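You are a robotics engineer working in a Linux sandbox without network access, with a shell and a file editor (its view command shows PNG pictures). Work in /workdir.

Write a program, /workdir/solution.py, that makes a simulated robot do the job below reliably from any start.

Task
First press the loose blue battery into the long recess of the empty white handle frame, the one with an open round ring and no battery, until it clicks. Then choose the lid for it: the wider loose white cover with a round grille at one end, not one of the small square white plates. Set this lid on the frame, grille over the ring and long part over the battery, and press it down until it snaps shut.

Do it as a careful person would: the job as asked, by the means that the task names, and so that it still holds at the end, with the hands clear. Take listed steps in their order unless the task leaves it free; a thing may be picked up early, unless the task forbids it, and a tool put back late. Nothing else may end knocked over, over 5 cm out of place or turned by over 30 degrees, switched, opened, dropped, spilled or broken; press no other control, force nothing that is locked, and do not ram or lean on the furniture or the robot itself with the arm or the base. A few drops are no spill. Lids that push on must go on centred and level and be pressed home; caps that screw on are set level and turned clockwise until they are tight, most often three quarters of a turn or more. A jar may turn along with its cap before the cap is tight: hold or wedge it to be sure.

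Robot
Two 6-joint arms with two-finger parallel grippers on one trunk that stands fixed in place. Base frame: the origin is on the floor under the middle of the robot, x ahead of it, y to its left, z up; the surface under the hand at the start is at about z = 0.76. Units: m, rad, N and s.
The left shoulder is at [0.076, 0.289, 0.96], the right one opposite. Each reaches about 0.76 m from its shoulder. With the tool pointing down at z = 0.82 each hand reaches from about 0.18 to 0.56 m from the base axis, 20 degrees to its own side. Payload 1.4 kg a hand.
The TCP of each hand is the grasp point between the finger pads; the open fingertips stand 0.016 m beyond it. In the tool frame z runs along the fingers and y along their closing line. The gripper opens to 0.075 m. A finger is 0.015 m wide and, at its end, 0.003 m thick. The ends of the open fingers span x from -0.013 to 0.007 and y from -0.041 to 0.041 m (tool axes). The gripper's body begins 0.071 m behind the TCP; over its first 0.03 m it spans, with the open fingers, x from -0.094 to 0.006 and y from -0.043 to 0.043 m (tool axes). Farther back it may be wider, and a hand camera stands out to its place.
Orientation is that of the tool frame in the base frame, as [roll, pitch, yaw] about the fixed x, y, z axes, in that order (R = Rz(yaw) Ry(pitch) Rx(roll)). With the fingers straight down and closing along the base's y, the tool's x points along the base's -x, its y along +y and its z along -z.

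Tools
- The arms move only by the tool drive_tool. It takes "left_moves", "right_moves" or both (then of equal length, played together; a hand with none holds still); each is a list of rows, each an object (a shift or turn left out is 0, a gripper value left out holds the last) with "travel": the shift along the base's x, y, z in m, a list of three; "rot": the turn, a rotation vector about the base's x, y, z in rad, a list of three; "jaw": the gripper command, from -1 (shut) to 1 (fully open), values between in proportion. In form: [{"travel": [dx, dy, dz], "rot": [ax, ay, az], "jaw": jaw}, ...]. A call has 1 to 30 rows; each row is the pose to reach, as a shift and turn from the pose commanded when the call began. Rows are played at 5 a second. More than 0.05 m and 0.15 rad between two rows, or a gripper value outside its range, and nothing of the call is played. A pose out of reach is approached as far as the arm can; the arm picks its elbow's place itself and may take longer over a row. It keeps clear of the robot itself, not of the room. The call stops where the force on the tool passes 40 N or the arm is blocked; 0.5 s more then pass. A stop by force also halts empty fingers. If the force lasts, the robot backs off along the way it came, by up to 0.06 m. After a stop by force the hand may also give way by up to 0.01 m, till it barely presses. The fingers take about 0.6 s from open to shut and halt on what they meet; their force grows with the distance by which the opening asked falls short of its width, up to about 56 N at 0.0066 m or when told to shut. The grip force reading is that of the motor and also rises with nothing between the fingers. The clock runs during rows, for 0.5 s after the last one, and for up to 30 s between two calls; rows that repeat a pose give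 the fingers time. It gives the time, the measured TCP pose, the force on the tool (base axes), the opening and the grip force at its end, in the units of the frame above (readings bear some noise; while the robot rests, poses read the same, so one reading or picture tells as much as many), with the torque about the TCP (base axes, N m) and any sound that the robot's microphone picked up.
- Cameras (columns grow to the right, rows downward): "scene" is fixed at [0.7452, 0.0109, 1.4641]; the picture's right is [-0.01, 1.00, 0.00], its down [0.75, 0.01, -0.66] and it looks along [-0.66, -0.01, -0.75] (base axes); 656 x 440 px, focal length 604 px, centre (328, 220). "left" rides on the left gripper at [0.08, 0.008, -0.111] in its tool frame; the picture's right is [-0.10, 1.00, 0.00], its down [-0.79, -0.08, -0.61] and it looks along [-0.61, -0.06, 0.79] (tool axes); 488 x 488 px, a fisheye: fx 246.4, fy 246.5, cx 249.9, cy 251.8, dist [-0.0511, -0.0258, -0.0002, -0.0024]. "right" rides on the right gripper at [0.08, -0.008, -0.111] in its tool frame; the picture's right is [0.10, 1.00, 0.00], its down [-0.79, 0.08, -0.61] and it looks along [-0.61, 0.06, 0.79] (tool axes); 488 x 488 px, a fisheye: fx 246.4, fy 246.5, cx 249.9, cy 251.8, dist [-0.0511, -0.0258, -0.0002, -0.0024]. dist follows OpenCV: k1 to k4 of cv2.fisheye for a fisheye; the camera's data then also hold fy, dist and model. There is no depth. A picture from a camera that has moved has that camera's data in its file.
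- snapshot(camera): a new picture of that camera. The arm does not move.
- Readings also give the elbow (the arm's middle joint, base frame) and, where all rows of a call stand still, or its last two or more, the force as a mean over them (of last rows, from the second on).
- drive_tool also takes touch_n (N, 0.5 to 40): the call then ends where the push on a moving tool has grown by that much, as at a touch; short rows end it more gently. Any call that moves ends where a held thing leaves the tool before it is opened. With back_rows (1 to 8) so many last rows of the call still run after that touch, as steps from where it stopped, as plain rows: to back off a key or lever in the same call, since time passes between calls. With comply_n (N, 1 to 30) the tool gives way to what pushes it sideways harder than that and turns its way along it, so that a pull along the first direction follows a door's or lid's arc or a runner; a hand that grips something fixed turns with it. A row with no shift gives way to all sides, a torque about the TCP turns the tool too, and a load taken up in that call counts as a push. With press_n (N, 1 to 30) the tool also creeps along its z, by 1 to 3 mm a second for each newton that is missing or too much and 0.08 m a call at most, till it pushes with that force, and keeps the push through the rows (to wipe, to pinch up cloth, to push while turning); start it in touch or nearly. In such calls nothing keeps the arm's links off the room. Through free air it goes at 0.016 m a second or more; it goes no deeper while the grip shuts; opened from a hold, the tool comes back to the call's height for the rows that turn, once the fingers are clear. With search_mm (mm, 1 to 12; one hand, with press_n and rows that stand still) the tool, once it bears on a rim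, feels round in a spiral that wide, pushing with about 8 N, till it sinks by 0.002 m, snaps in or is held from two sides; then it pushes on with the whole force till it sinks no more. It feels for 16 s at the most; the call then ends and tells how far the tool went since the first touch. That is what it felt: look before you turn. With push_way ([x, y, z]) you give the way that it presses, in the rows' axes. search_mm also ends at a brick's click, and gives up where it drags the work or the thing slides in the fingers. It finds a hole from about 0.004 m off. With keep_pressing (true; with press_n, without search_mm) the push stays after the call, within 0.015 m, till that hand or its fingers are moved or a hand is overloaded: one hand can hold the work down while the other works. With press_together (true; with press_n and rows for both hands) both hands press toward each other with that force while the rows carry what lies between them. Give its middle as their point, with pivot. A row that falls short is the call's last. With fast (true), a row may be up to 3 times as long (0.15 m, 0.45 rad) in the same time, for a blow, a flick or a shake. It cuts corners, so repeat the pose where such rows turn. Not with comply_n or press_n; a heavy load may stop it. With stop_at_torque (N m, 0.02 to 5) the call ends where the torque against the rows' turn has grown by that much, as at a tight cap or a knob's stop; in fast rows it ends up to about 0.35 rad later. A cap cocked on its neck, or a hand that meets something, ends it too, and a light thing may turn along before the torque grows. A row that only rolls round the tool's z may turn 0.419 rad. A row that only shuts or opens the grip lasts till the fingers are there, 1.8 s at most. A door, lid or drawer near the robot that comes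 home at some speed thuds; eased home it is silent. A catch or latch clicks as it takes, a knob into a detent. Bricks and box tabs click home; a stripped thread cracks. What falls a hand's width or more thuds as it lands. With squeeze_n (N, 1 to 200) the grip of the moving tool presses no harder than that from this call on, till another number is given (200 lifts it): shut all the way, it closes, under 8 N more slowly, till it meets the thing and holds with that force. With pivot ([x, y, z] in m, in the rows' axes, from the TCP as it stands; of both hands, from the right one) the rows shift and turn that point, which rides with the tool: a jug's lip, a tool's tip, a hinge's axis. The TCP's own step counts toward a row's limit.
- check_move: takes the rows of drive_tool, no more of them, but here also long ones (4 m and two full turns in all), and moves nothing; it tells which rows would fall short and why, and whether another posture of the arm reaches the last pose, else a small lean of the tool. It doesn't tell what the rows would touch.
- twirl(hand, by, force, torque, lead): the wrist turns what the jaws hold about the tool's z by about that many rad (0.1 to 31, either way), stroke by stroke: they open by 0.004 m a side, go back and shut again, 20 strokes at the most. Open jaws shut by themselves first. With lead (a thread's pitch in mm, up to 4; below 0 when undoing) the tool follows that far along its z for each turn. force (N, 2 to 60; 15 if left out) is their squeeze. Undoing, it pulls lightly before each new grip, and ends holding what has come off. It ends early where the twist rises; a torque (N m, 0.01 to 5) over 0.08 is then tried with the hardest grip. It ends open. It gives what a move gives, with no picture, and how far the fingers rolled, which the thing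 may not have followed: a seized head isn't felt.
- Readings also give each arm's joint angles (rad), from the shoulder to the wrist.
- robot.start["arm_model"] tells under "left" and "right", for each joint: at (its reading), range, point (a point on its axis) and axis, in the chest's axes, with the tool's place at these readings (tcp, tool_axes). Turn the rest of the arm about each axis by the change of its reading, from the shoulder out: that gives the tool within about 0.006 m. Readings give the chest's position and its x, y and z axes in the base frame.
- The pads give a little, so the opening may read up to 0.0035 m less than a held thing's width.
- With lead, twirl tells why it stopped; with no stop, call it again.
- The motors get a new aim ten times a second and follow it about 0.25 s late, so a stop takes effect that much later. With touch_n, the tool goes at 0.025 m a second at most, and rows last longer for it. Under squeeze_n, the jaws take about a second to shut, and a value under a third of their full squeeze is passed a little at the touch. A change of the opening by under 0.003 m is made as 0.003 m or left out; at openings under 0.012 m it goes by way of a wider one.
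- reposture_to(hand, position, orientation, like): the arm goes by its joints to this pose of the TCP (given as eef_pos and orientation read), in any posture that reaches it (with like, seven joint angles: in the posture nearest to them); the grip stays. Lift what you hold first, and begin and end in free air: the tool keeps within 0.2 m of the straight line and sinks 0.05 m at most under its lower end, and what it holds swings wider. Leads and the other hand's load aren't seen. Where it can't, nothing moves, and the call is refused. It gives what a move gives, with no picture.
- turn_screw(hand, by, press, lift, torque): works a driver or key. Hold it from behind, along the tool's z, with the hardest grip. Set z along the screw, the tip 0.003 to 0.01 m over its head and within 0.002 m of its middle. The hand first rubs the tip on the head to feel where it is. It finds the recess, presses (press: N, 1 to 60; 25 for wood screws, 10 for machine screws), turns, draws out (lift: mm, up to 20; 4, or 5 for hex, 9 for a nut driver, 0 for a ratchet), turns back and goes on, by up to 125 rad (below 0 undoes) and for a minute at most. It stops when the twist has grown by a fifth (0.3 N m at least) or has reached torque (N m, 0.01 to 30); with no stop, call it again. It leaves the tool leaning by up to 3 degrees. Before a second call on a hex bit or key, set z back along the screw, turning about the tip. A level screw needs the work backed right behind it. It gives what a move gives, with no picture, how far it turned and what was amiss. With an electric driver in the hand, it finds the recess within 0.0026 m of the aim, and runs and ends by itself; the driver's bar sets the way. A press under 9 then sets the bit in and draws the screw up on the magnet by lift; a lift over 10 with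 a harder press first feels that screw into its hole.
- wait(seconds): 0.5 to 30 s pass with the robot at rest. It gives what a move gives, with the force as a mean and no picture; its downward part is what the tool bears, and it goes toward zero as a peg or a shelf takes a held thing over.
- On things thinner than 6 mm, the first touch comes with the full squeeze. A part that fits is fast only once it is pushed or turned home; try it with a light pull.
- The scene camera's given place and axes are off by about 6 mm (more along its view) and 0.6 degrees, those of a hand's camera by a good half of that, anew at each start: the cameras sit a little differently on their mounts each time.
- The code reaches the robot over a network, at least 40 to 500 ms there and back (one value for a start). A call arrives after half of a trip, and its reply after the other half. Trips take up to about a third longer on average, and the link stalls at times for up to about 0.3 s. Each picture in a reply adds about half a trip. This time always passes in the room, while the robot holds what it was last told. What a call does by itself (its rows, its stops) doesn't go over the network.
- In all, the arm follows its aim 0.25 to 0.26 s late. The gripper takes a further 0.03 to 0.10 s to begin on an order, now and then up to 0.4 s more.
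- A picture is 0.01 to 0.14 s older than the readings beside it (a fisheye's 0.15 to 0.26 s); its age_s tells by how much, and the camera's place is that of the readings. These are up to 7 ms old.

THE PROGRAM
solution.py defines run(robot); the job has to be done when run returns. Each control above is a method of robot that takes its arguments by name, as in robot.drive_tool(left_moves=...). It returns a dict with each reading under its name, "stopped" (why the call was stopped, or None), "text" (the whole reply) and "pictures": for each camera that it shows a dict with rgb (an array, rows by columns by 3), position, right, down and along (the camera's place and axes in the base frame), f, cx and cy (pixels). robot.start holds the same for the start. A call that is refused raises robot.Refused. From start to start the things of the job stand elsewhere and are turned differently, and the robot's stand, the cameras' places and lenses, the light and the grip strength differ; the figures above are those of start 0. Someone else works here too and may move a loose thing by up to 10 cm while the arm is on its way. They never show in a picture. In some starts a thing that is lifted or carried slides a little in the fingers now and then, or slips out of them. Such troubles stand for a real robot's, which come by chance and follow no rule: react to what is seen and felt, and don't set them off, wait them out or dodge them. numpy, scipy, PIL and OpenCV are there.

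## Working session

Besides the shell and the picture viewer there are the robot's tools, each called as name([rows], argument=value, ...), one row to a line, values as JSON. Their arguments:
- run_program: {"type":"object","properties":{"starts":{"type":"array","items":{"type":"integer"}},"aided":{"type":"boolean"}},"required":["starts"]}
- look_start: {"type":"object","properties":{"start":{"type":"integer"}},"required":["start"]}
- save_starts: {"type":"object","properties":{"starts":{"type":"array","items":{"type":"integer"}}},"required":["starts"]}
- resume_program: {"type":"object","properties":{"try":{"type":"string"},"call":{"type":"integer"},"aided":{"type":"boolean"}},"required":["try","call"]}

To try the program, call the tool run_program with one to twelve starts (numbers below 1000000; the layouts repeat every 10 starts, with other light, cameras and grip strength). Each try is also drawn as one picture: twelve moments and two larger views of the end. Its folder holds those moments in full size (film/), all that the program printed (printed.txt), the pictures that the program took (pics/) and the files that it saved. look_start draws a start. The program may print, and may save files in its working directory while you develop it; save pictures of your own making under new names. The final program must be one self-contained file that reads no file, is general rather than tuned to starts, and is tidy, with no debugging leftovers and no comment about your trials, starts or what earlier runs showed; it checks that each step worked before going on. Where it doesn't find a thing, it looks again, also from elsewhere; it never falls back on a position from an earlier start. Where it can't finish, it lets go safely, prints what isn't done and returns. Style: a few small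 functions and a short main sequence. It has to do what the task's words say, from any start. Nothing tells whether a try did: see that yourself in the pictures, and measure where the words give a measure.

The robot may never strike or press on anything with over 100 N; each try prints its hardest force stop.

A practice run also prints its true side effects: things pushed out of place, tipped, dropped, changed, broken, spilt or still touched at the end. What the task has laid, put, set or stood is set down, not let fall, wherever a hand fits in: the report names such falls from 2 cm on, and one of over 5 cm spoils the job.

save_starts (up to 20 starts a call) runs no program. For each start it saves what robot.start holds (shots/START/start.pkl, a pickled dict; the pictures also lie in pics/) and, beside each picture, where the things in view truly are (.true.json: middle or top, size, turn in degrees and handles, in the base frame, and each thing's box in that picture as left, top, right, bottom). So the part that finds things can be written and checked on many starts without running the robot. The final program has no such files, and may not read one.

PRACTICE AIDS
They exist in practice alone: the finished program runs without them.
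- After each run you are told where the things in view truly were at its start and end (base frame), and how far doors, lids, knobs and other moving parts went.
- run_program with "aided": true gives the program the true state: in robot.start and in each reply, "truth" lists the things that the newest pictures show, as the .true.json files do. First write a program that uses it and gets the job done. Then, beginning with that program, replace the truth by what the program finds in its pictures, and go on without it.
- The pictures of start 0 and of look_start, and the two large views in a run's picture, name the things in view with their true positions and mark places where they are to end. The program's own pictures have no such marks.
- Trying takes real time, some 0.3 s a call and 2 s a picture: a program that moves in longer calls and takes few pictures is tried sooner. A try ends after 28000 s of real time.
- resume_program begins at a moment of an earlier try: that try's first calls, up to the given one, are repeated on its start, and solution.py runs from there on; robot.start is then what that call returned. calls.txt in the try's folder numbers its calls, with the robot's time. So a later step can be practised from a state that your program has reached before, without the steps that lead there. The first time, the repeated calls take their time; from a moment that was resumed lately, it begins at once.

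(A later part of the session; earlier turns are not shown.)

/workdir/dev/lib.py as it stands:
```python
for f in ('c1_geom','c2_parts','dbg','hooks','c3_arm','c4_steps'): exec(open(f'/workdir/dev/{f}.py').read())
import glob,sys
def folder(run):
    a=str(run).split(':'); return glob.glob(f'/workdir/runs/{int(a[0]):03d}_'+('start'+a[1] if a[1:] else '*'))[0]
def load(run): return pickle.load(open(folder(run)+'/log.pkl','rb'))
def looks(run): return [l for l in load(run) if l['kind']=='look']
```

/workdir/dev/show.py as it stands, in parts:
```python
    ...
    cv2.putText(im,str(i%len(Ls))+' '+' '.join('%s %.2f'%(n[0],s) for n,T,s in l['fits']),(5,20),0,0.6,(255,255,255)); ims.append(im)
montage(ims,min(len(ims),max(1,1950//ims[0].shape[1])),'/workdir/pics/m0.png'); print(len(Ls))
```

run_program(starts=[110,111,112,113,114,115,116,117,118,119], aided=false)

```text
start 110: the program ran to its end; ended at 272 s after 153 calls; force stops 0; side effects: none; picture: runs/087_start110/film.png
truly, at the start (base frame, m): handle frame middle [0.338, -0.043, 0.771], turned -103.0 degrees; rear shell middle [0.387, -0.2, 0.779], turned 90.0 degrees; battery cell middle [0.335, 0.17, 0.769], turned 90.0 degrees; screw tray middle [0.619, 0.028, 0.773], turned 94.0 degrees; motor lead middle [0.555, -0.392, 0.775]; screw tray middle [0.638, 0.115, 0.773], turned 96.0 degrees; fan rotor middle [0.588, -0.422, 0.793], turned to 0.0 degrees (shut 0.0, open 360.0); motor housing middle [0.588, -0.422, 0.773], turned -135.0 degrees
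truly, at the end (base frame, m): handle frame middle [0.349, -0.046, 0.771], turned -100.0 degrees; vane wheel middle [0.438, 0.47, 0.783], turned to 0.0 degrees (shut 0.0, open 360.0); motor lead middle [0.555, -0.392, 0.775]; air speed tester middle [0.497, 0.508, 0.778], turned 90.0 degrees; fan rotor middle [0.588, -0.422, 0.793], turned to 0.0 degrees (shut 0.0, open 360.0); motor housing middle [0.588, -0.422, 0.773], turned -135.0 degrees; rear shell middle [0.35, -0.047, 0.784], turned -100.0 degrees; driver bit middle [0.623, 0.315, 0.778], turned to 0.0 degrees (shut 0.0, open 360.0); cooling plate lead middle [0.637, -0.43, 0.764]; cooling plate middle [0.669, -0.451, 0.762], turned 82.0 degrees
truly, parts that move: fan rotor turns from 0 (shut) to 360 (open) degrees: 0 at the start, 0 to 0 on the way, 0 at the end; vane wheel turns from 0 (shut) to 360 (open) degrees: 0 at the start, 0 to 0 on the way, 0 at the end; driver bit turns from 0 (shut) to 360 (open) degrees: 0 at the start, 0 to 0 on the way, 0 at the end; fan rotor turns from 0 (shut) to 360 (open) degrees: 0 at the start, 0 to 0 on the way, 0 at the end; fan rotor turns from 0 (shut) to 360 (open) degrees: 0 at the start, 0 to 0 on the way, 0 at the end; driver lever turns from 0 (shut) to 7 (open) degrees: -0 at the start, -0 to -0 on the way, -0 at the end; fan button slides from 0 (shut) to 1 (open) mm: -0 at the start, -0 to -0 on the way, -0 at the end
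Done: the battery has clicked in and the lid has snapped shut.

start 111: the program ran to its end; ended at 261 s after 159 calls; force stops 0; side effects: none; picture: runs/087_start111/film.png
truly, at the start (base frame, m): handle frame middle [0.275, 0.013, 0.771], turned -50.0 degrees; battery cell middle [0.385, 0.17, 0.769], turned 90.0 degrees; rear shell middle [0.437, -0.2, 0.779], turned 90.0 degrees; vane wheel middle [0.488, 0.47, 0.783], turned to 0.0 degrees (shut 0.0, open 360.0)
truly, at the end (base frame, m): handle frame middle [0.279, 0.023, 0.771], turned -47.0 degrees; vane wheel middle [0.488, 0.47, 0.783], turned to 0.0 degrees (shut 0.0, open 360.0); rear shell middle [0.28, 0.024, 0.784], turned -47.0 degrees; air speed tester middle [0.547, 0.508, 0.778], turned 90.0 degrees; cell charger plug middle [0.488, 0.66, 0.83], turned 90.0 degrees; fan rotor middle [0.638, -0.422, 0.793], turned to 0.0 degrees (shut 0.0, open 360.0); motor housing middle [0.638, -0.422, 0.773], turned -135.0 degrees; driver bit middle [0.673, 0.315, 0.778], turned to 0.0 degrees (shut 0.0, open 360.0)
truly, parts that move: vane wheel turns from 0 (shut) to 360 (open) degrees: 0 at the start, 0 to 0 on the way, 0 at the end; fan rotor turns from 0 (shut) to 360 (open) degrees: 0 at the start, 0 to 0 on the way, 0 at the end; fan button slides from 0 (shut) to 1 (open) mm: -0 at the start, -0 to -0 on the way, -0 at the end; fan rotor turns from 0 (shut) to 360 (open) degrees: 0 at the start, 0 to 0 on the way, 0 at the end; fan rotor turns from 0 (shut) to 360 (open) degrees: 0 at the start, 0 to 0 on the way, 0 at the end; driver bit turns from 0 (shut) to 360 (open) degrees: 0 at the start, 0 to 0 on the way, 0 at the end
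Done: the battery has clicked in and the lid has snapped shut.

start 112: the program ran to its end; ended at 671 s after 371 calls; force stops 0; side effects: frame tipped; shell tipped; frame was pushed out of place; picture: runs/087_start112/film.png
truly, at the start (base frame, m): handle frame middle [0.217, -0.07, 0.771], turned 9.0 degrees; battery cell middle [0.335, 0.22, 0.769], turned 90.0 degrees; rear shell middle [0.387, -0.15, 0.779], turned 90.0 degrees; screw tray middle [0.619, 0.078, 0.773], turned 94.0 degrees; screw tray middle [0.638, 0.165, 0.773], turned 96.0 degrees
truly, at the end (base frame, m): handle frame middle [0.363, -0.022, 0.783], turned 177.0 degrees; rear shell middle [0.363, -0.05, 0.785], turned -26.0 degrees; battery cell middle [0.398, -0.023, 0.78], turned -103.0 degrees; air speed tester middle [0.496, 0.558, 0.778], turned 90.0 degrees; screw tray middle [0.619, 0.078, 0.773], turned 94.0 degrees; driver bit middle [0.623, 0.365, 0.778], turned to 0.0 degrees (shut 0.0, open 360.0); screw tray middle [0.638, 0.165, 0.773], turned 96.0 degrees; fan rotor middle [0.588, -0.372, 0.793], turned to 0.0 degrees (shut 0.0, open 360.0); motor housing middle [0.588, -0.372, 0.773], turned -135.0 degrees
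truly, parts that move: vane wheel turns from 0 (shut) to 360 (open) degrees: 0 at the start, 0 to 0 on the way, 0 at the end; fan rotor turns from 0 (shut) to 360 (open) degrees: 0 at the start, 0 to 0 on the way, 0 at the end; driver bit turns from 0 (shut) to 360 (open) degrees: 0 at the start, 0 to 0 on the way, 0 at the end; fan rotor turns from 0 (shut) to 360 (open) degrees: 0 at the start, 0 to 0 on the way, 0 at the end; fan rotor turns from 0 (shut) to 360 (open) degrees: 0 at the start, 0 to 0 on the way, 0 at the end; driver lever turns from 0 (shut) to 7 (open) degrees: -0 at the start, -0 to -0 on the way, -0 at the end; fan button slides from 0 (shut) to 1 (open) mm: -0 at the start, -0 to -0 on the way, -0 at the end
Trouble: the left arm was stopped: stopped in row 8 (left hand): the held thing left the tool; the commanded pose is now the measured one.
Trouble: the fingers didn't close on the covered frame.
Trouble: the fingers didn't close on the covered frame.
Trouble: the lid on the frame isn't seen.
Trouble: the lid on the frame isn't seen.
Trouble: the lid on the frame isn't seen.
Trouble: the lid on the frame isn't seen.
Trouble: the lid on the frame isn't seen.
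Trouble: the lid on the frame isn't seen.
Trouble: the lid on the frame isn't seen.
Trouble: the lid on the frame isn't seen.
Not done: closing the lid, putting the frame back.

start 113: the program ran to its end; ended at 175 s after 104 calls; force stops 0; side effects: none; picture: runs/087_start113/film.png
truly, at the start (base frame, m): handle frame middle [0.369, 0.003, 0.771], turned 90.0 degrees; battery cell middle [0.335, 0.17, 0.769], turned 90.0 degrees; rear shell middle [0.387, -0.2, 0.779], turned 90.0 degrees; screw tray middle [0.638, 0.115, 0.773], turned 96.0 degrees; screw tray middle [0.619, 0.028, 0.773], turned 94.0 degrees; vane wheel middle [0.438, 0.47, 0.783], turned to 0.0 degrees (shut 0.0, open 360.0); fan rotor middle [0.588, -0.422, 0.793], turned to 0.0 degrees (shut 0.0, open 360.0); motor housing middle [0.588, -0.422, 0.773], turned -135.0 degrees
truly, at the end (base frame, m): handle frame middle [0.349, -0.011, 0.771], turned 96.0 degrees; motor plug middle [0.535, -0.379, 0.763], turned -130.0 degrees; air speed tester middle [0.497, 0.508, 0.778], turned 90.0 degrees; motor lead middle [0.555, -0.392, 0.775]; rear shell middle [0.347, -0.011, 0.784], turned 96.0 degrees; cell charger plug middle [0.438, 0.66, 0.83], turned 90.0 degrees; fan rotor middle [0.588, -0.422, 0.793], turned to 0.0 degrees (shut 0.0, open 360.0); motor housing middle [0.588, -0.422, 0.773], turned -135.0 degrees; driver bit middle [0.623, 0.315, 0.778], turned to 0.0 degrees (shut 0.0, open 360.0); cell charger cord middle [0.484, 0.7, 0.769]
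truly, parts that move: vane wheel turns from 0 (shut) to 360 (open) degrees: 0 at the start, 0 to 0 on the way, 0 at the end; fan rotor turns from 0 (shut) to 360 (open) degrees: 0 at the start, 0 to 0 on the way, 0 at the end; driver bit turns from 0 (shut) to 360 (open) degrees: 0 at the start, 0 to 0 on the way, 0 at the end; fan rotor turns from 0 (shut) to 360 (open) degrees: 0 at the start, 0 to 0 on the way, 0 at the end; fan rotor turns from 0 (shut) to 360 (open) degrees: 0 at the start, 0 to 0 on the way, 0 at the end; driver lever turns from 0 (shut) to 7 (open) degrees: -0 at the start, -0 to -0 on the way, -0 at the end; fan button slides from 0 (shut) to 1 (open) mm: -0 at the start, -0 to -0 on the way, -0 at the end
Done: the battery has clicked in and the lid has snapped shut.

start 114: the program ran to its end; ended at 223 s after 135 calls; force stops 0; side effects: none; picture: runs/087_start114/film.png
truly, at the start (base frame, m): handle frame middle [0.255, 0.049, 0.771], turned 83.0 degrees; battery cell middle [0.335, 0.17, 0.769], turned 90.0 degrees; rear shell middle [0.387, -0.2, 0.779], turned 90.0 degrees; screw tray middle [0.619, 0.028, 0.773], turned 94.0 degrees; screw tray middle [0.638, 0.115, 0.773], turned 96.0 degrees; vane wheel middle [0.438, 0.47, 0.783], turned to 0.0 degrees (shut 0.0, open 360.0)
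truly, at the end (base frame, m): handle frame middle [0.259, 0.053, 0.771], turned 83.0 degrees; motor plug middle [0.535, -0.379, 0.763], turned -130.0 degrees; motor lead middle [0.555, -0.392, 0.775]; rear shell middle [0.258, 0.053, 0.784], turned 83.0 degrees; air speed tester middle [0.497, 0.508, 0.778], turned 90.0 degrees; fan rotor middle [0.588, -0.422, 0.793], turned to 0.0 degrees (shut 0.0, open 360.0); motor housing middle [0.588, -0.422, 0.773], turned -135.0 degrees; driver bit middle [0.623, 0.315, 0.778], turned to 0.0 degrees (shut 0.0, open 360.0); cooling plate middle [0.669, -0.451, 0.762], turned 82.0 degrees
truly, parts that move: vane wheel turns from 0 (shut) to 360 (open) degrees: 0 at the start, 0 to 0 on the way, 0 at the end; fan rotor turns from 0 (shut) to 360 (open) degrees: 0 at the start, 0 to 0 on the way, 0 at the end; driver bit turns from 0 (shut) to 360 (open) degrees: 0 at the start, 0 to 0 on the way, 0 at the end; fan button slides from 0 (shut) to 1 (open) mm: -0 at the start, -0 to -0 on the way, -0 at the end; fan rotor turns from 0 (shut) to 360 (open) degrees: 0 at the start, 0 to 0 on the way, 0 at the end; fan rotor turns from 0 (shut) to 360 (open) degrees: 0 at the start, 0 to 0 on the way, 0 at the end; driver lever turns from 0 (shut) to 7 (open) degrees: -0 at the start, -0 to -0 on the way, -0 at the end
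Done: the battery has clicked in and the lid has snapped shut.

start 115: the program ran to its end; ended at 231 s after 135 calls; force stops 0; side effects: none; picture: runs/087_start115/film.png
truly, at the start (base frame, m): handle frame middle [0.332, 0.045, 0.771], turned -13.0 degrees; battery cell middle [0.335, 0.22, 0.769], turned 90.0 degrees; rear shell middle [0.387, -0.15, 0.779], turned 90.0 degrees; screw tray middle [0.638, 0.165, 0.773], turned 96.0 degrees; screw tray middle [0.619, 0.078, 0.773], turned 94.0 degrees; vane wheel middle [0.438, 0.52, 0.783], turned to 0.0 degrees (shut 0.0, open 360.0); driver bit middle [0.623, 0.365, 0.778], turned to 0.0 degrees (shut 0.0, open 360.0); fan rotor middle [0.588, -0.372, 0.793], turned to 0.0 degrees (shut 0.0, open 360.0); air speed tester middle [0.496, 0.558, 0.778], turned 90.0 degrees; motor housing middle [0.588, -0.372, 0.773], turned -135.0 degrees
truly, at the end (base frame, m): handle frame middle [0.331, 0.047, 0.771], turned -11.0 degrees; air speed tester middle [0.496, 0.558, 0.778], turned 90.0 degrees; rear shell middle [0.331, 0.049, 0.784], turned -11.0 degrees; fan rotor middle [0.588, -0.372, 0.793], turned to 0.0 degrees (shut 0.0, open 360.0); motor housing middle [0.588, -0.372, 0.773], turned -135.0 degrees; driver bit middle [0.623, 0.365, 0.778], turned to 0.0 degrees (shut 0.0, open 360.0)
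truly, parts that move: vane wheel turns from 0 (shut) to 360 (open) degrees: 0 at the start, 0 to 0 on the way, 0 at the end; driver bit turns from 0 (shut) to 360 (open) degrees: 0 at the start, 0 to 0 on the way, 0 at the end; fan rotor turns from 0 (shut) to 360 (open) degrees: 0 at the start, 0 to 0 on the way, 0 at the end; fan rotor turns from 0 (shut) to 360 (open) degrees: 0 at the start, 0 to 0 on the way, 0 at the end; fan rotor turns from 0 (shut) to 360 (open) degrees: 0 at the start, 0 to 0 on the way, 0 at the end; fan button slides from 0 (shut) to 1 (open) mm: -0 at the start, -0 to -0 on the way, -0 at the end
Done: the battery has clicked in and the lid has snapped shut.

start 116: the program ran to its end; ended at 251 s after 139 calls; force stops 0; side effects: none; picture: runs/087_start116/film.png
truly, at the start (base frame, m): handle frame middle [0.339, -0.023, 0.771], turned -20.0 degrees; rear shell middle [0.437, -0.25, 0.779], turned 90.0 degrees; battery cell middle [0.385, 0.12, 0.769], turned 90.0 degrees; screw tray middle [0.669, -0.022, 0.773], turned 94.0 degrees; fan rotor middle [0.638, -0.472, 0.793], turned to 0.0 degrees (shut 0.0, open 360.0); motor housing middle [0.638, -0.472, 0.773], turned -135.0 degrees
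truly, at the end (base frame, m): handle frame middle [0.341, -0.026, 0.771], turned -17.0 degrees; cell charger plug middle [0.488, 0.61, 0.83], turned 90.0 degrees; air speed tester middle [0.547, 0.458, 0.778], turned 90.0 degrees; rear shell middle [0.342, -0.025, 0.784], turned -17.0 degrees; motor lead middle [0.605, -0.442, 0.775]; cell charger cord middle [0.534, 0.65, 0.769]; fan rotor middle [0.638, -0.472, 0.793], turned to 0.0 degrees (shut 0.0, open 360.0); motor housing middle [0.638, -0.472, 0.773], turned -135.0 degrees; driver bit middle [0.673, 0.265, 0.778], turned to 0.0 degrees (shut 0.0, open 360.0)
truly, parts that move: fan rotor turns from 0 (shut) to 360 (open) degrees: 0 at the start, 0 to 0 on the way, 0 at the end; vane wheel turns from 0 (shut) to 360 (open) degrees: 0 at the start, 0 to 0 on the way, 0 at the end; driver bit turns from 0 (shut) to 360 (open) degrees: 0 at the start, 0 to 0 on the way, 0 at the end; fan button slides from 0 (shut) to 1 (open) mm: -0 at the start, -0 to -0 on the way, -0 at the end; fan rotor turns from 0 (shut) to 360 (open) degrees: 0 at the start, 0 to 0 on the way, 0 at the end; fan rotor turns from 0 (shut) to 360 (open) degrees: 0 at the start, 0 to 0 on the way, 0 at the end
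Done: the battery has clicked in and the lid has snapped shut.

start 117: the program ran to its end; ended at 311 s after 141 calls; force stops 0; side effects: none; picture: runs/087_start117/film.png
truly, at the start (base frame, m): handle frame middle [0.261, -0.029, 0.771], turned -165.0 degrees; rear shell middle [0.387, -0.25, 0.779], turned 90.0 degrees; battery cell middle [0.335, 0.12, 0.769], turned 90.0 degrees; fan rotor middle [0.588, -0.472, 0.793], turned to 0.0 degrees (shut 0.0, open 360.0); screw tray middle [0.619, -0.022, 0.773], turned 94.0 degrees; vane wheel middle [0.438, 0.42, 0.783], turned to 0.0 degrees (shut 0.0, open 360.0); motor housing middle [0.588, -0.472, 0.773], turned -135.0 degrees; screw tray middle [0.638, 0.065, 0.773], turned 96.0 degrees
truly, at the end (base frame, m): handle frame middle [0.265, -0.022, 0.771], turned -163.0 degrees; air speed tester middle [0.497, 0.458, 0.778], turned 90.0 degrees; motor plug middle [0.535, -0.429, 0.763], turned -130.0 degrees; cell charger plug middle [0.438, 0.61, 0.83], turned 90.0 degrees; motor lead middle [0.555, -0.442, 0.775]; rear shell middle [0.266, -0.023, 0.784], turned -163.0 degrees; fan button middle [0.253, -0.04, 0.769], slid to -0.0 (shut 0.0, open 0.001); fan rotor middle [0.588, -0.472, 0.793], turned to 0.0 degrees (shut 0.0, open 360.0); motor housing middle [0.588, -0.472, 0.773], turned -135.0 degrees; driver bit middle [0.623, 0.265, 0.778], turned to 0.0 degrees (shut 0.0, open 360.0); cell charger cord middle [0.484, 0.65, 0.769]
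truly, parts that move: fan rotor turns from 0 (shut) to 360 (open) degrees: 0 at the start, 0 to 0 on the way, 0 at the end; vane wheel turns from 0 (shut) to 360 (open) degrees: 0 at the start, 0 to 0 on the way, 0 at the end; driver bit turns from 0 (shut) to 360 (open) degrees: 0 at the start, 0 to 0 on the way, 0 at the end; fan button slides from 0 (shut) to 1 (open) mm: -0 at the start, -0 to -0 on the way, -0 at the end; fan rotor turns from 0 (shut) to 360 (open) degrees: 0 at the start, 0 to 0 on the way, 0 at the end; fan rotor turns from 0 (shut) to 360 (open) degrees: 0 at the start, 0 to 0 on the way, 0 at the end; driver lever turns from 0 (shut) to 7 (open) degrees: -0 at the start, -0 to -0 on the way, -0 at the end
Done: the battery has clicked in and the lid has snapped shut.

start 118: the program ran to its end; ended at 636 s after 361 calls; force stops 0; side effects: none; picture: runs/087_start118/film.png
truly, at the start (base frame, m): handle frame middle [0.363, 0.073, 0.771], turned 64.0 degrees; battery cell middle [0.385, 0.22, 0.769], turned 90.0 degrees; rear shell middle [0.437, -0.15, 0.779], turned 90.0 degrees; vane wheel middle [0.488, 0.52, 0.783], turned to 0.0 degrees (shut 0.0, open 360.0); screw tray middle [0.688, 0.165, 0.773], turned 96.0 degrees; screw tray middle [0.669, 0.079, 0.773], turned 94.0 degrees; air speed tester middle [0.546, 0.558, 0.778], turned 90.0 degrees
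truly, at the end (base frame, m): handle frame middle [0.362, 0.074, 0.771], turned 64.0 degrees; rear shell middle [0.361, 0.075, 0.784], turned 64.0 degrees; air speed tester middle [0.546, 0.558, 0.778], turned 90.0 degrees; fan rotor middle [0.638, -0.372, 0.793], turned to 0.0 degrees (shut 0.0, open 360.0); motor housing middle [0.638, -0.372, 0.773], turned -135.0 degrees; cell charger plug middle [0.488, 0.71, 0.83], turned 90.0 degrees; driver bit middle [0.673, 0.365, 0.778], turned to 0.0 degrees (shut 0.0, open 360.0)
truly, parts that move: vane wheel turns from 0 (shut) to 360 (open) degrees: 0 at the start, 0 to 0 on the way, 0 at the end; fan rotor turns from 0 (shut) to 360 (open) degrees: 0 at the start, 0 to 0 on the way, 0 at the end; fan rotor turns from 0 (shut) to 360 (open) degrees: 0 at the start, 0 to 0 on the way, 0 at the end; fan rotor turns from 0 (shut) to 360 (open) degrees: 0 at the start, 0 to 0 on the way, 0 at the end; driver bit turns from 0 (shut) to 360 (open) degrees: 0 at the start, 0 to 0 on the way, 0 at the end; fan button slides from 0 (shut) to 1 (open) mm: -0 at the start, -0 to -0 on the way, -0 at the end
Trouble: the frame isn't seen.
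Trouble: the lid isn't seen on the frame.
Trouble: the lid isn't seen on the frame.
Trouble: the lid isn't seen on the frame.
Done: the battery has clicked in and the lid has snapped shut.

start 119: the program ran to its end; ended at 307 s after 163 calls; force stops 0; side effects: none; picture: runs/087_start119/film.png
truly, at the start (base frame, m): handle frame middle [0.328, -0.012, 0.771], turned 27.0 degrees; rear shell middle [0.387, -0.2, 0.779], turned 90.0 degrees; battery cell middle [0.335, 0.17, 0.769], turned 90.0 degrees; fan rotor middle [0.588, -0.422, 0.793], turned to 0.0 degrees (shut 0.0, open 360.0); motor housing middle [0.588, -0.422, 0.773], turned -135.0 degrees; screw tray middle [0.619, 0.028, 0.773], turned 94.0 degrees; screw tray middle [0.638, 0.115, 0.773], turned 96.0 degrees; vane wheel middle [0.438, 0.47, 0.783], turned to 0.0 degrees (shut 0.0, open 360.0); driver bit middle [0.623, 0.315, 0.778], turned to 0.0 degrees (shut 0.0, open 360.0); fan rotor middle [0.745, -0.123, 0.793], turned to 0.0 degrees (shut 0.0, open 360.0)
truly, at the end (base frame, m): handle frame middle [0.339, -0.012, 0.771], turned 25.0 degrees; vane wheel middle [0.438, 0.47, 0.783], turned to 0.0 degrees (shut 0.0, open 360.0); air speed tester middle [0.497, 0.508, 0.778], turned 90.0 degrees; cell charger plug middle [0.438, 0.66, 0.83], turned 90.0 degrees; fan rotor middle [0.588, -0.422, 0.793], turned to 0.0 degrees (shut 0.0, open 360.0); motor housing middle [0.588, -0.422, 0.773], turned -135.0 degrees; rear shell middle [0.338, -0.011, 0.784], turned 25.0 degrees; driver bit middle [0.623, 0.315, 0.778], turned to 0.0 degrees (shut 0.0, open 360.0); cell charger cord middle [0.484, 0.7, 0.769]; cooling plate middle [0.669, -0.451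, 0.762], turned 82.0 degrees
truly, parts that move: fan rotor turns from 0 (shut) to 360 (open) degrees: 0 at the start, 0 to 0 on the way, 0 at the end; vane wheel turns from 0 (shut) to 360 (open) degrees: 0 at the start, 0 to 0 on the way, 0 at the end; driver bit turns from 0 (shut) to 360 (open) degrees: 0 at the start, 0 to 0 on the way, 0 at the end; fan rotor turns from 0 (shut) to 360 (open) degrees: 0 at the start, 0 to 0 on the way, 0 at the end; fan rotor turns from 0 (shut) to 360 (open) degrees: 0 at the start, 0 to 0 on the way, 0 at the end; driver lever turns from 0 (shut) to 7 (open) degrees: -0 at the start, -0 to -0 on the way, -0 at the end; fan button slides from 0 (shut) to 1 (open) mm: -0 at the start, -0 to -0 on the way, -0 at the end
Done: the battery has clicked in and the lid has snapped shut.
```

View /workdir/runs/087_start112/film.png

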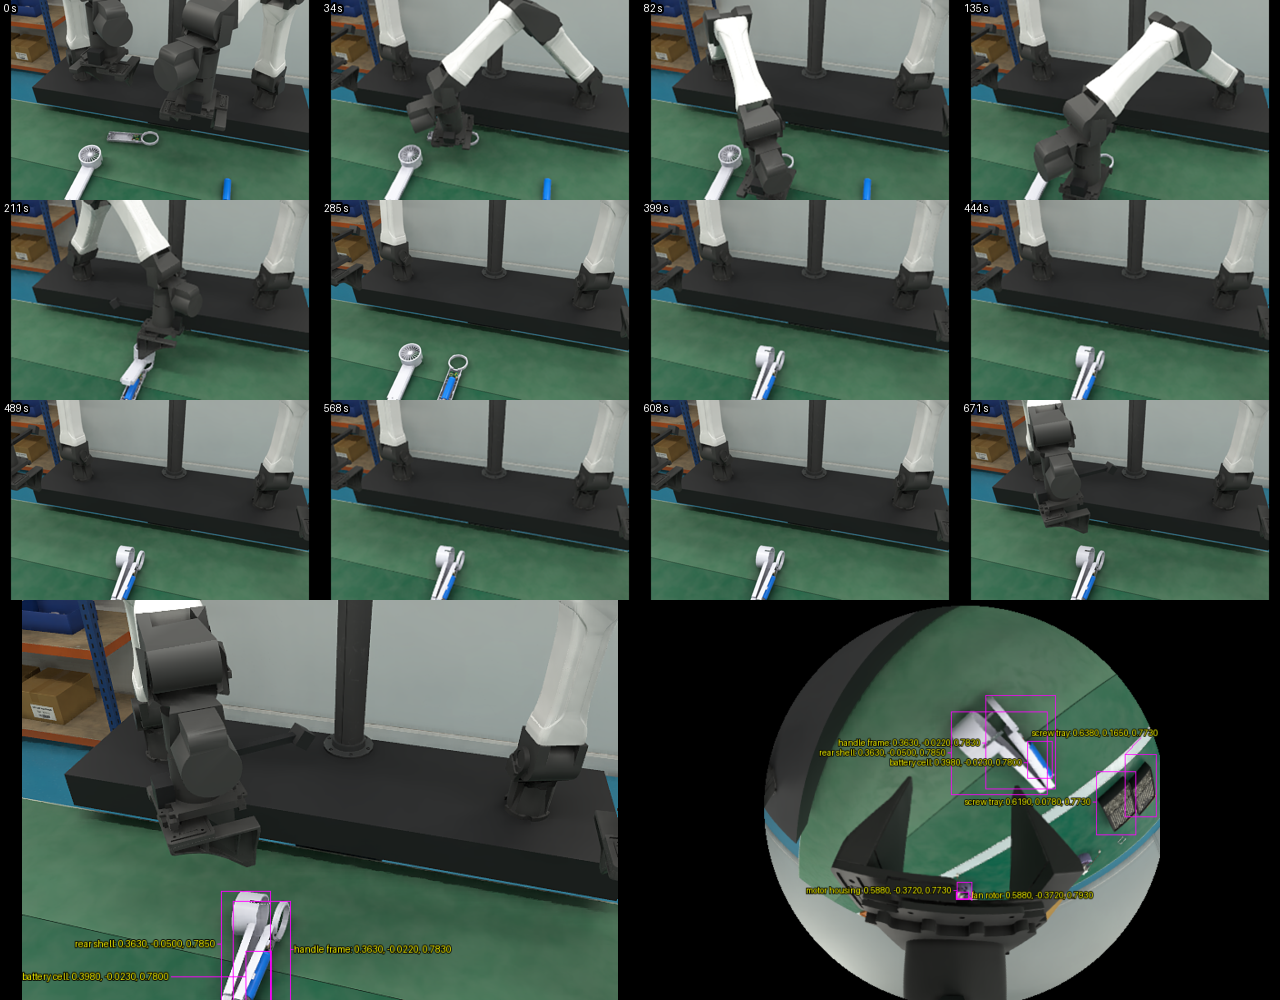

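```bash
cd /workdir; ls runs/087_start112 runs/087_start112/pics | head -120; cut -c1-200 runs/087_start112/calls.txt | sed -n 100,200p
```

```text
runs/087_start112:
calls.txt
film
film.png
pics
printed.txt
solution.py

runs/087_start112/pics:
000_left.json
000_left.png
000_right.json
000_right.png
000_scene.json
000_scene.png
002_left.json
002_left.png
005_right.json
005_right.png
006_scene.json
006_scene.png
008_left.json
008_left.png
012_right.json
012_right.png
015_scene.json
015_scene.png
016_scene.json
016_scene.png
027_left.json
027_left.png
030_left.json
030_left.png
032_left.json
032_left.png
043_scene.json
043_scene.png
048_right.json
048_right.png
050_right.json
050_right.png
053_right.json
053_right.png
063_scene.json
063_scene.png
064_scene.json
064_scene.png
069_left.json
069_left.png
071_left.json
071_left.png
074_left.json
074_left.png
084_scene.json
084_scene.png
089_left.json
089_left.png
091_left.json
091_left.png
093_left.json
093_left.png
099_left.json
099_left.png
101_left.json
101_left.png
103_left.json
103_left.png
106_left.json
106_left.png
108_left.json
108_left.png
110_left.json
110_left.png
114_left.json
114_left.png
120_left.json
120_left.png
122_left.json
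122_left.png
132_scene.json
132_scene.png
136_right.json
136_right.png
139_right.json
139_right.png
141_right.json
141_right.png
146_right.json
146_right.png
148_right.json
148_right.png
150_right.json
150_right.png
152_right.json
152_right.png
168_left.json
168_left.png
171_left.json
171_left.png
173_left.json
173_left.png
179_scene.json
179_scene.png
180_scene.json
180_scene.png
184_right.json
184_right.png
186_right.json
186_right.png
189_right.json
189_right.png
198_scene.json
198_scene.png
202_right.json
202_right.png
204_right.json
204_right.png
206_right.json
206_right.png
211_right.json
100 161.0 s snapshot
101 163.1 s drive_tool
102 164.6 s drive_tool
103 166.1 s drive_tool
104 167.6 s drive_tool
105 169.2 s drive_tool
106 170.8 s drive_tool
107 172.3 s drive_tool
108 175.8 s drive_tool
109 176.0 s snapshot
110 178.0 s check_move
111 179.7 s drive_tool
112 183.4 s drive_tool
113 183.6 s snapshot
114 186.8 s drive_tool
115 186.9 s snapshot
116 189.8 s drive_tool
117 189.9 s snapshot
118 192.7 s drive_tool
119 195.8 s drive_tool
120 198.7 s drive_tool
121 198.9 s snapshot
122 202.8 s drive_tool
123 203.0 s snapshot
124 205.5 s drive_tool
125 205.7 s snapshot
126 208.8 s drive_tool
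127 209.0 s snapshot
128 211.3 s drive_tool
129 213.2 s drive_tool
130 215.1 s drive_tool
131 217.0 s drive_tool
132 218.7 s drive_tool
133 220.2 s drive_tool
134 221.8 s drive_tool
135 223.1 s drive_tool
136 226.8 s drive_tool
137 227.0 s check_move
138 228.4 s drive_tool
139 230.1 s drive_tool
140 233.8 s drive_tool
141 234.0 s snapshot
142 238.6 s drive_tool
143 238.8 s snapshot
144 242.5 s drive_tool
145 242.6 s snapshot
146 245.9 s drive_tool
147 247.5 s drive_tool
148 248.8 s drive_tool
149 253.4 s drive_tool
150 253.5 s snapshot
151 254.4 s snapshot
152 255.6 s check_move
153 257.2 s drive_tool
154 261.1 s drive_tool
155 261.3 s snapshot
156 265.1 s drive_tool
157 265.3 s snapshot
158 268.5 s drive_tool
159 268.7 s snapshot
160 271.7 s drive_tool
161 274.6 s drive_tool
162 275.9 s drive_tool
163 278.0 s drive_tool
164 279.7 s drive_tool
165 281.0 s drive_tool
166 284.5 s drive_tool
167 284.7 s snapshot
168 286.4 s check_move
169 287.9 s drive_tool
170 291.7 s drive_tool
171 291.9 s snapshot
172 295.1 s drive_tool
173 295.3 s snapshot
174 298.1 s drive_tool
175 298.2 s snapshot
176 301.2 s drive_tool
177 304.3 s drive_tool
178 306.9 s drive_tool
179 307.1 s snapshot
180 310.6 s drive_tool
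181 310.8 s snapshot
182 313.3 s drive_tool
183 313.4 s snapshot
184 315.8 s drive_tool
185 315.9 s snapshot
186 318.5 s drive_tool
187 318.7 s snapshot
188 321.3 s drive_tool
189 323.2 s drive_tool
190 325.1 s drive_tool
191 327.0 s drive_tool
192 328.7 s drive_tool
193 330.2 s drive_tool
194 331.9 s drive_tool
195 333.2 s drive_tool
196 337.1 s drive_tool
197 337.3 s check_move
198 338.8 s drive_tool
199 340.3 s drive_tool
200 344.2 s drive_tool
```

```bash
cd /workdir; ls runs/087_start112/pics | grep png | sed -n 48,90p | tr '\n' ' '; echo; cut -c1-200 runs/087_start112/calls.txt | sed -n 200,235p; cat dev/t19.py; cat dev/mk.sh; cat dev/m1.py; cat dev/o.sh
```

```text
180_scene.png 184_right.png 186_right.png 189_right.png 198_scene.png 202_right.png 204_right.png 206_right.png 211_right.png 213_right.png 215_right.png 217_right.png 220_right.png 235_left.png 237_left.png 239_left.png 243_left.png 245_left.png 247_left.png 252_scene.png 253_scene.png 255_left.png 260_right.png 265_scene.png 266_scene.png 268_left.png 271_right.png 274_left.png 278_right.png 281_left.png 286_right.png 291_scene.png 292_scene.png 294_left.png 297_right.png 300_left.png 303_right.png 307_left.png 312_right.png 316_scene.png 317_scene.png 319_left.png 322_right.png 
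200 344.2 s drive_tool
201 344.4 s snapshot
202 348.8 s drive_tool
203 349.0 s snapshot
204 352.6 s drive_tool
205 352.8 s snapshot
206 356.0 s drive_tool
207 357.1 s drive_tool
208 357.3 s snapshot
209 361.5 s drive_tool
210 361.6 s snapshot
211 365.3 s drive_tool
212 365.5 s snapshot
213 367.7 s drive_tool
214 369.6 s drive_tool
215 370.9 s drive_tool
216 374.4 s drive_tool
217 374.6 s snapshot
218 375.4 s snapshot
219 379.0 s drive_tool
220 379.2 s snapshot
221 383.2 s drive_tool
222 384.0 s check_move
223 385.5 s drive_tool
224 390.0 s drive_tool
225 390.2 s snapshot
226 392.9 s drive_tool
227 394.2 s drive_tool
228 398.7 s drive_tool
229 398.9 s snapshot
230 399.7 s snapshot
231 403.3 s drive_tool
232 403.5 s snapshot
233 407.5 s drive_tool
234 410.4 s drive_tool
235 410.6 s snapshot
exec(open('/workdir/dev/lib.py').read())
ims=[]
for a in sys.argv[1:]:
    run,i=a.split('/'); l=looks(run)[int(i)]; v=logged_view(l); im=draw(v,[(PARTS[n],v.T@T) for n,T,s in l['fits'][-3:]],k=1.5)[:480,130:610].copy()
    cv2.putText(im,a+' '+' '.join('%s %.2f'%(n[0],s) for n,T,s in l['fits']),(5,20),0,0.6,(255,255,255)); ims.append(im)
montage(ims,4,'pics/m0.png')
#!/bin/bash
# mk.sh exp.py [run call]
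cd /workdir/dev; cat c1_geom.py c2_parts.py dbg.py hooks.py c3_arm.py c4_steps.py "$1" > ../solution.py
if [ -n "$2" ]; then python3 - "$2" "$3" >> ../solution.py <<'P'
import sys,glob,pickle,base64,zlib
a=sys.argv[1].split(':')
S=pickle.load(open(glob.glob(f'/workdir/runs/{int(a[0]):03d}_'+('start'+a[1] if a[1:] else '*')+'/states.pkl')[0],'rb'))
print('\nRESUME = pickle.loads(zlib.decompress(base64.b64decode(%r)))'%base64.b64encode(zlib.compress(pickle.dumps(S[int(sys.argv[2])]))))
P
fi
python3 -m py_compile ../solution.py


def main(robot):
    arms = ARMS; arms += [Arm(robot, 'left'), Arm(robot, 'right')]
    for step in prepare, survey, fit_battery, fit_lid, put_back:
        if not achieve(arms, step):
            return print('NOT DONE', step.__name__)
        print('OK', step.__name__)
#!/bin/bash
# o.sh run[:start] [from [to]] : the log in short
r=${1%%:*}; s=${1#*:}; [ "$s" = "$1" ] && s='*'
cat /workdir/runs/$(printf %03d $r)_start$s/out.txt | awk -v a=${2:-0} -v b=${3:-9999} '/^ *[0-9]+ t/{n=$1} n>=a && n<=b' | sed 's/ t *[0-9.]* / /; s/ hand \[.*//; s/ \+/ /g; s/\[ /[/g; s/\. / /g; s/\.\]/]/g; s/ \]/]/g' | { if [ -n "$B" ]; then cat; else sed 's/ b\[[^r]*/ /'; fi; } | cut -c1-${W:-140}
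```

```bash
cd /workdir; cat > dev/mont.py <<'E'
import sys,glob,cv2,numpy as np
d=glob.glob('/workdir/runs/'+sys.argv[1]+'*')[0]
ims=[]
for n in sys.argv[2:]:
    f=glob.glob(f'{d}/pics/{int(n):03d}_*.png')[0]
    im=cv2.imread(f); h,w=im.shape[:2]; im=cv2.resize(im,(400,400*h//w)); im=np.pad(im,((0,400-im.shape[0]),(0,0),(0,0)))
    cv2.putText(im,f.split('/')[-1],(5,20),0,0.6,(255,255,0)); ims.append(im)
while len(ims)%4: ims.append(ims[0]*0)
cv2.imwrite('/workdir/pics/m0.png',np.vstack([np.hstack(ims[i:i+4]) for i in range(0,len(ims),4)]))
E
python3 dev/mont.py 087_start112 168 171 173 179 235 237 239 243 245 247 252 255
```

```text
(no output)
```

View /workdir/pics/m0.png

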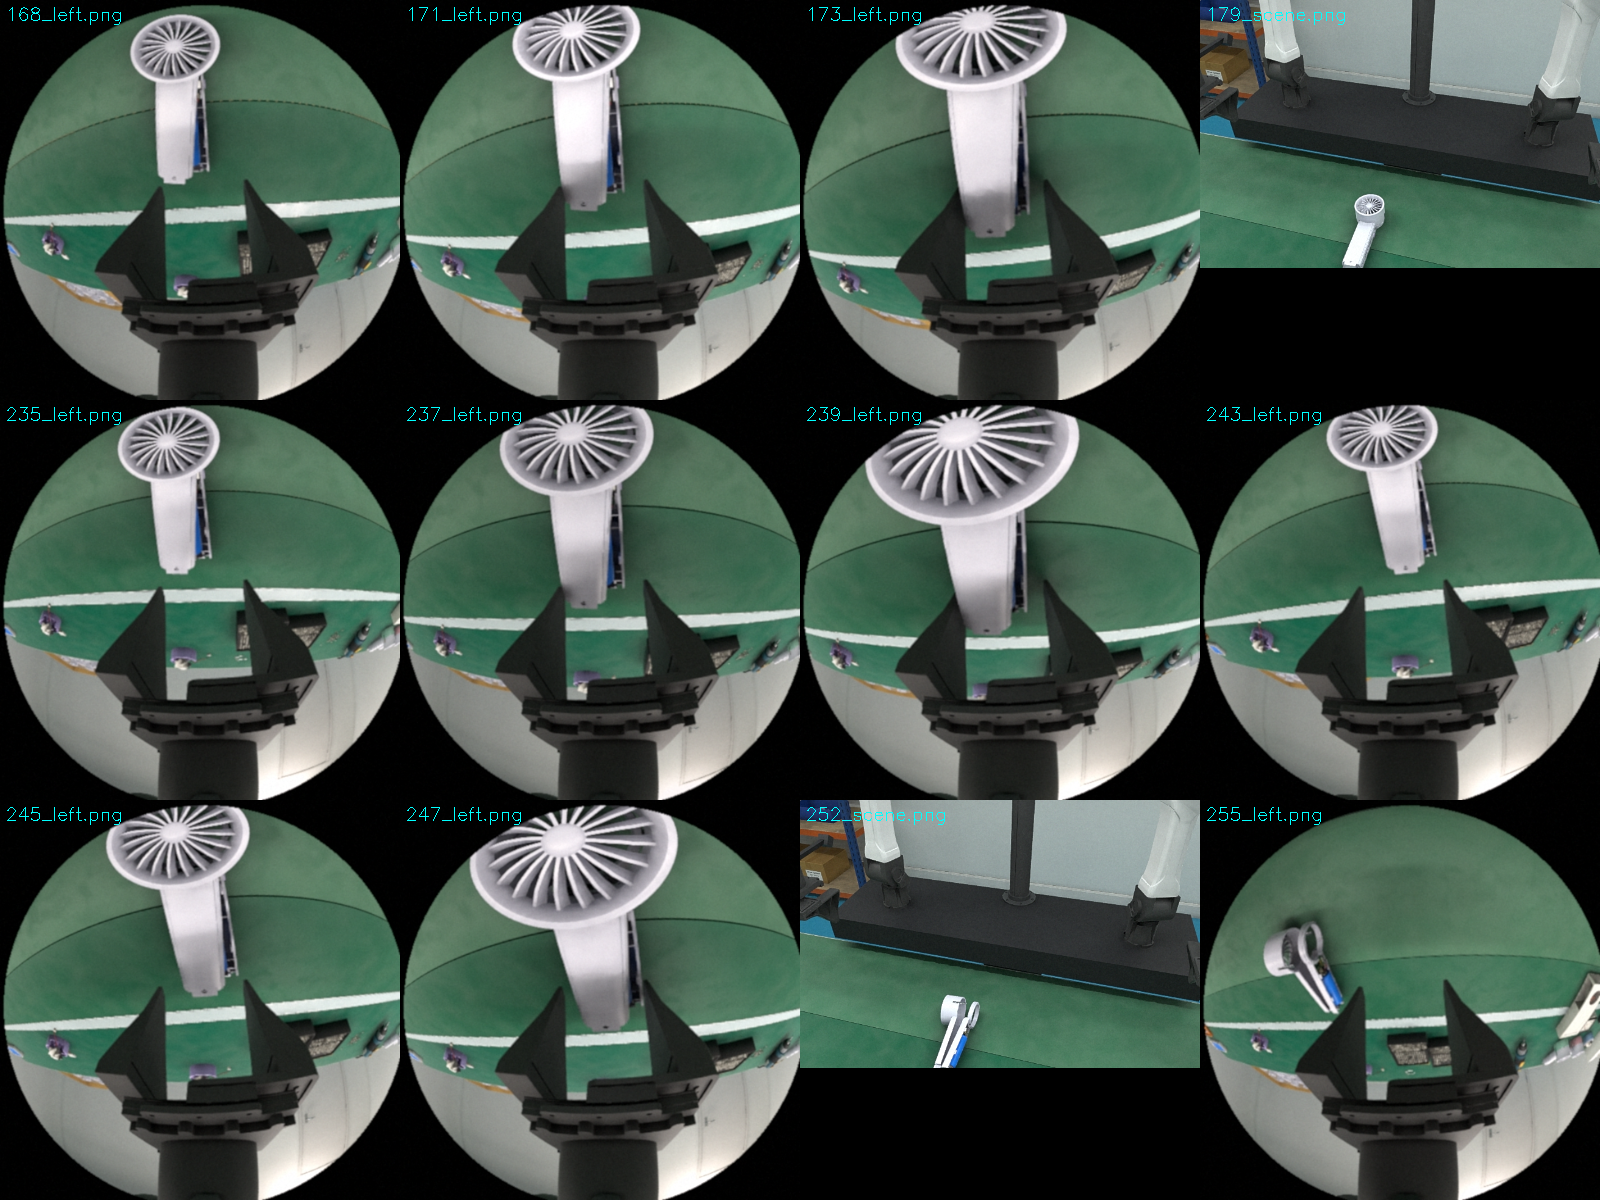

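```bash
cd /workdir; python3 dev/mont.py 087_start112 139 141 146 148 150 152 206 211 213 215 217 220
```

```text
(no output)
```

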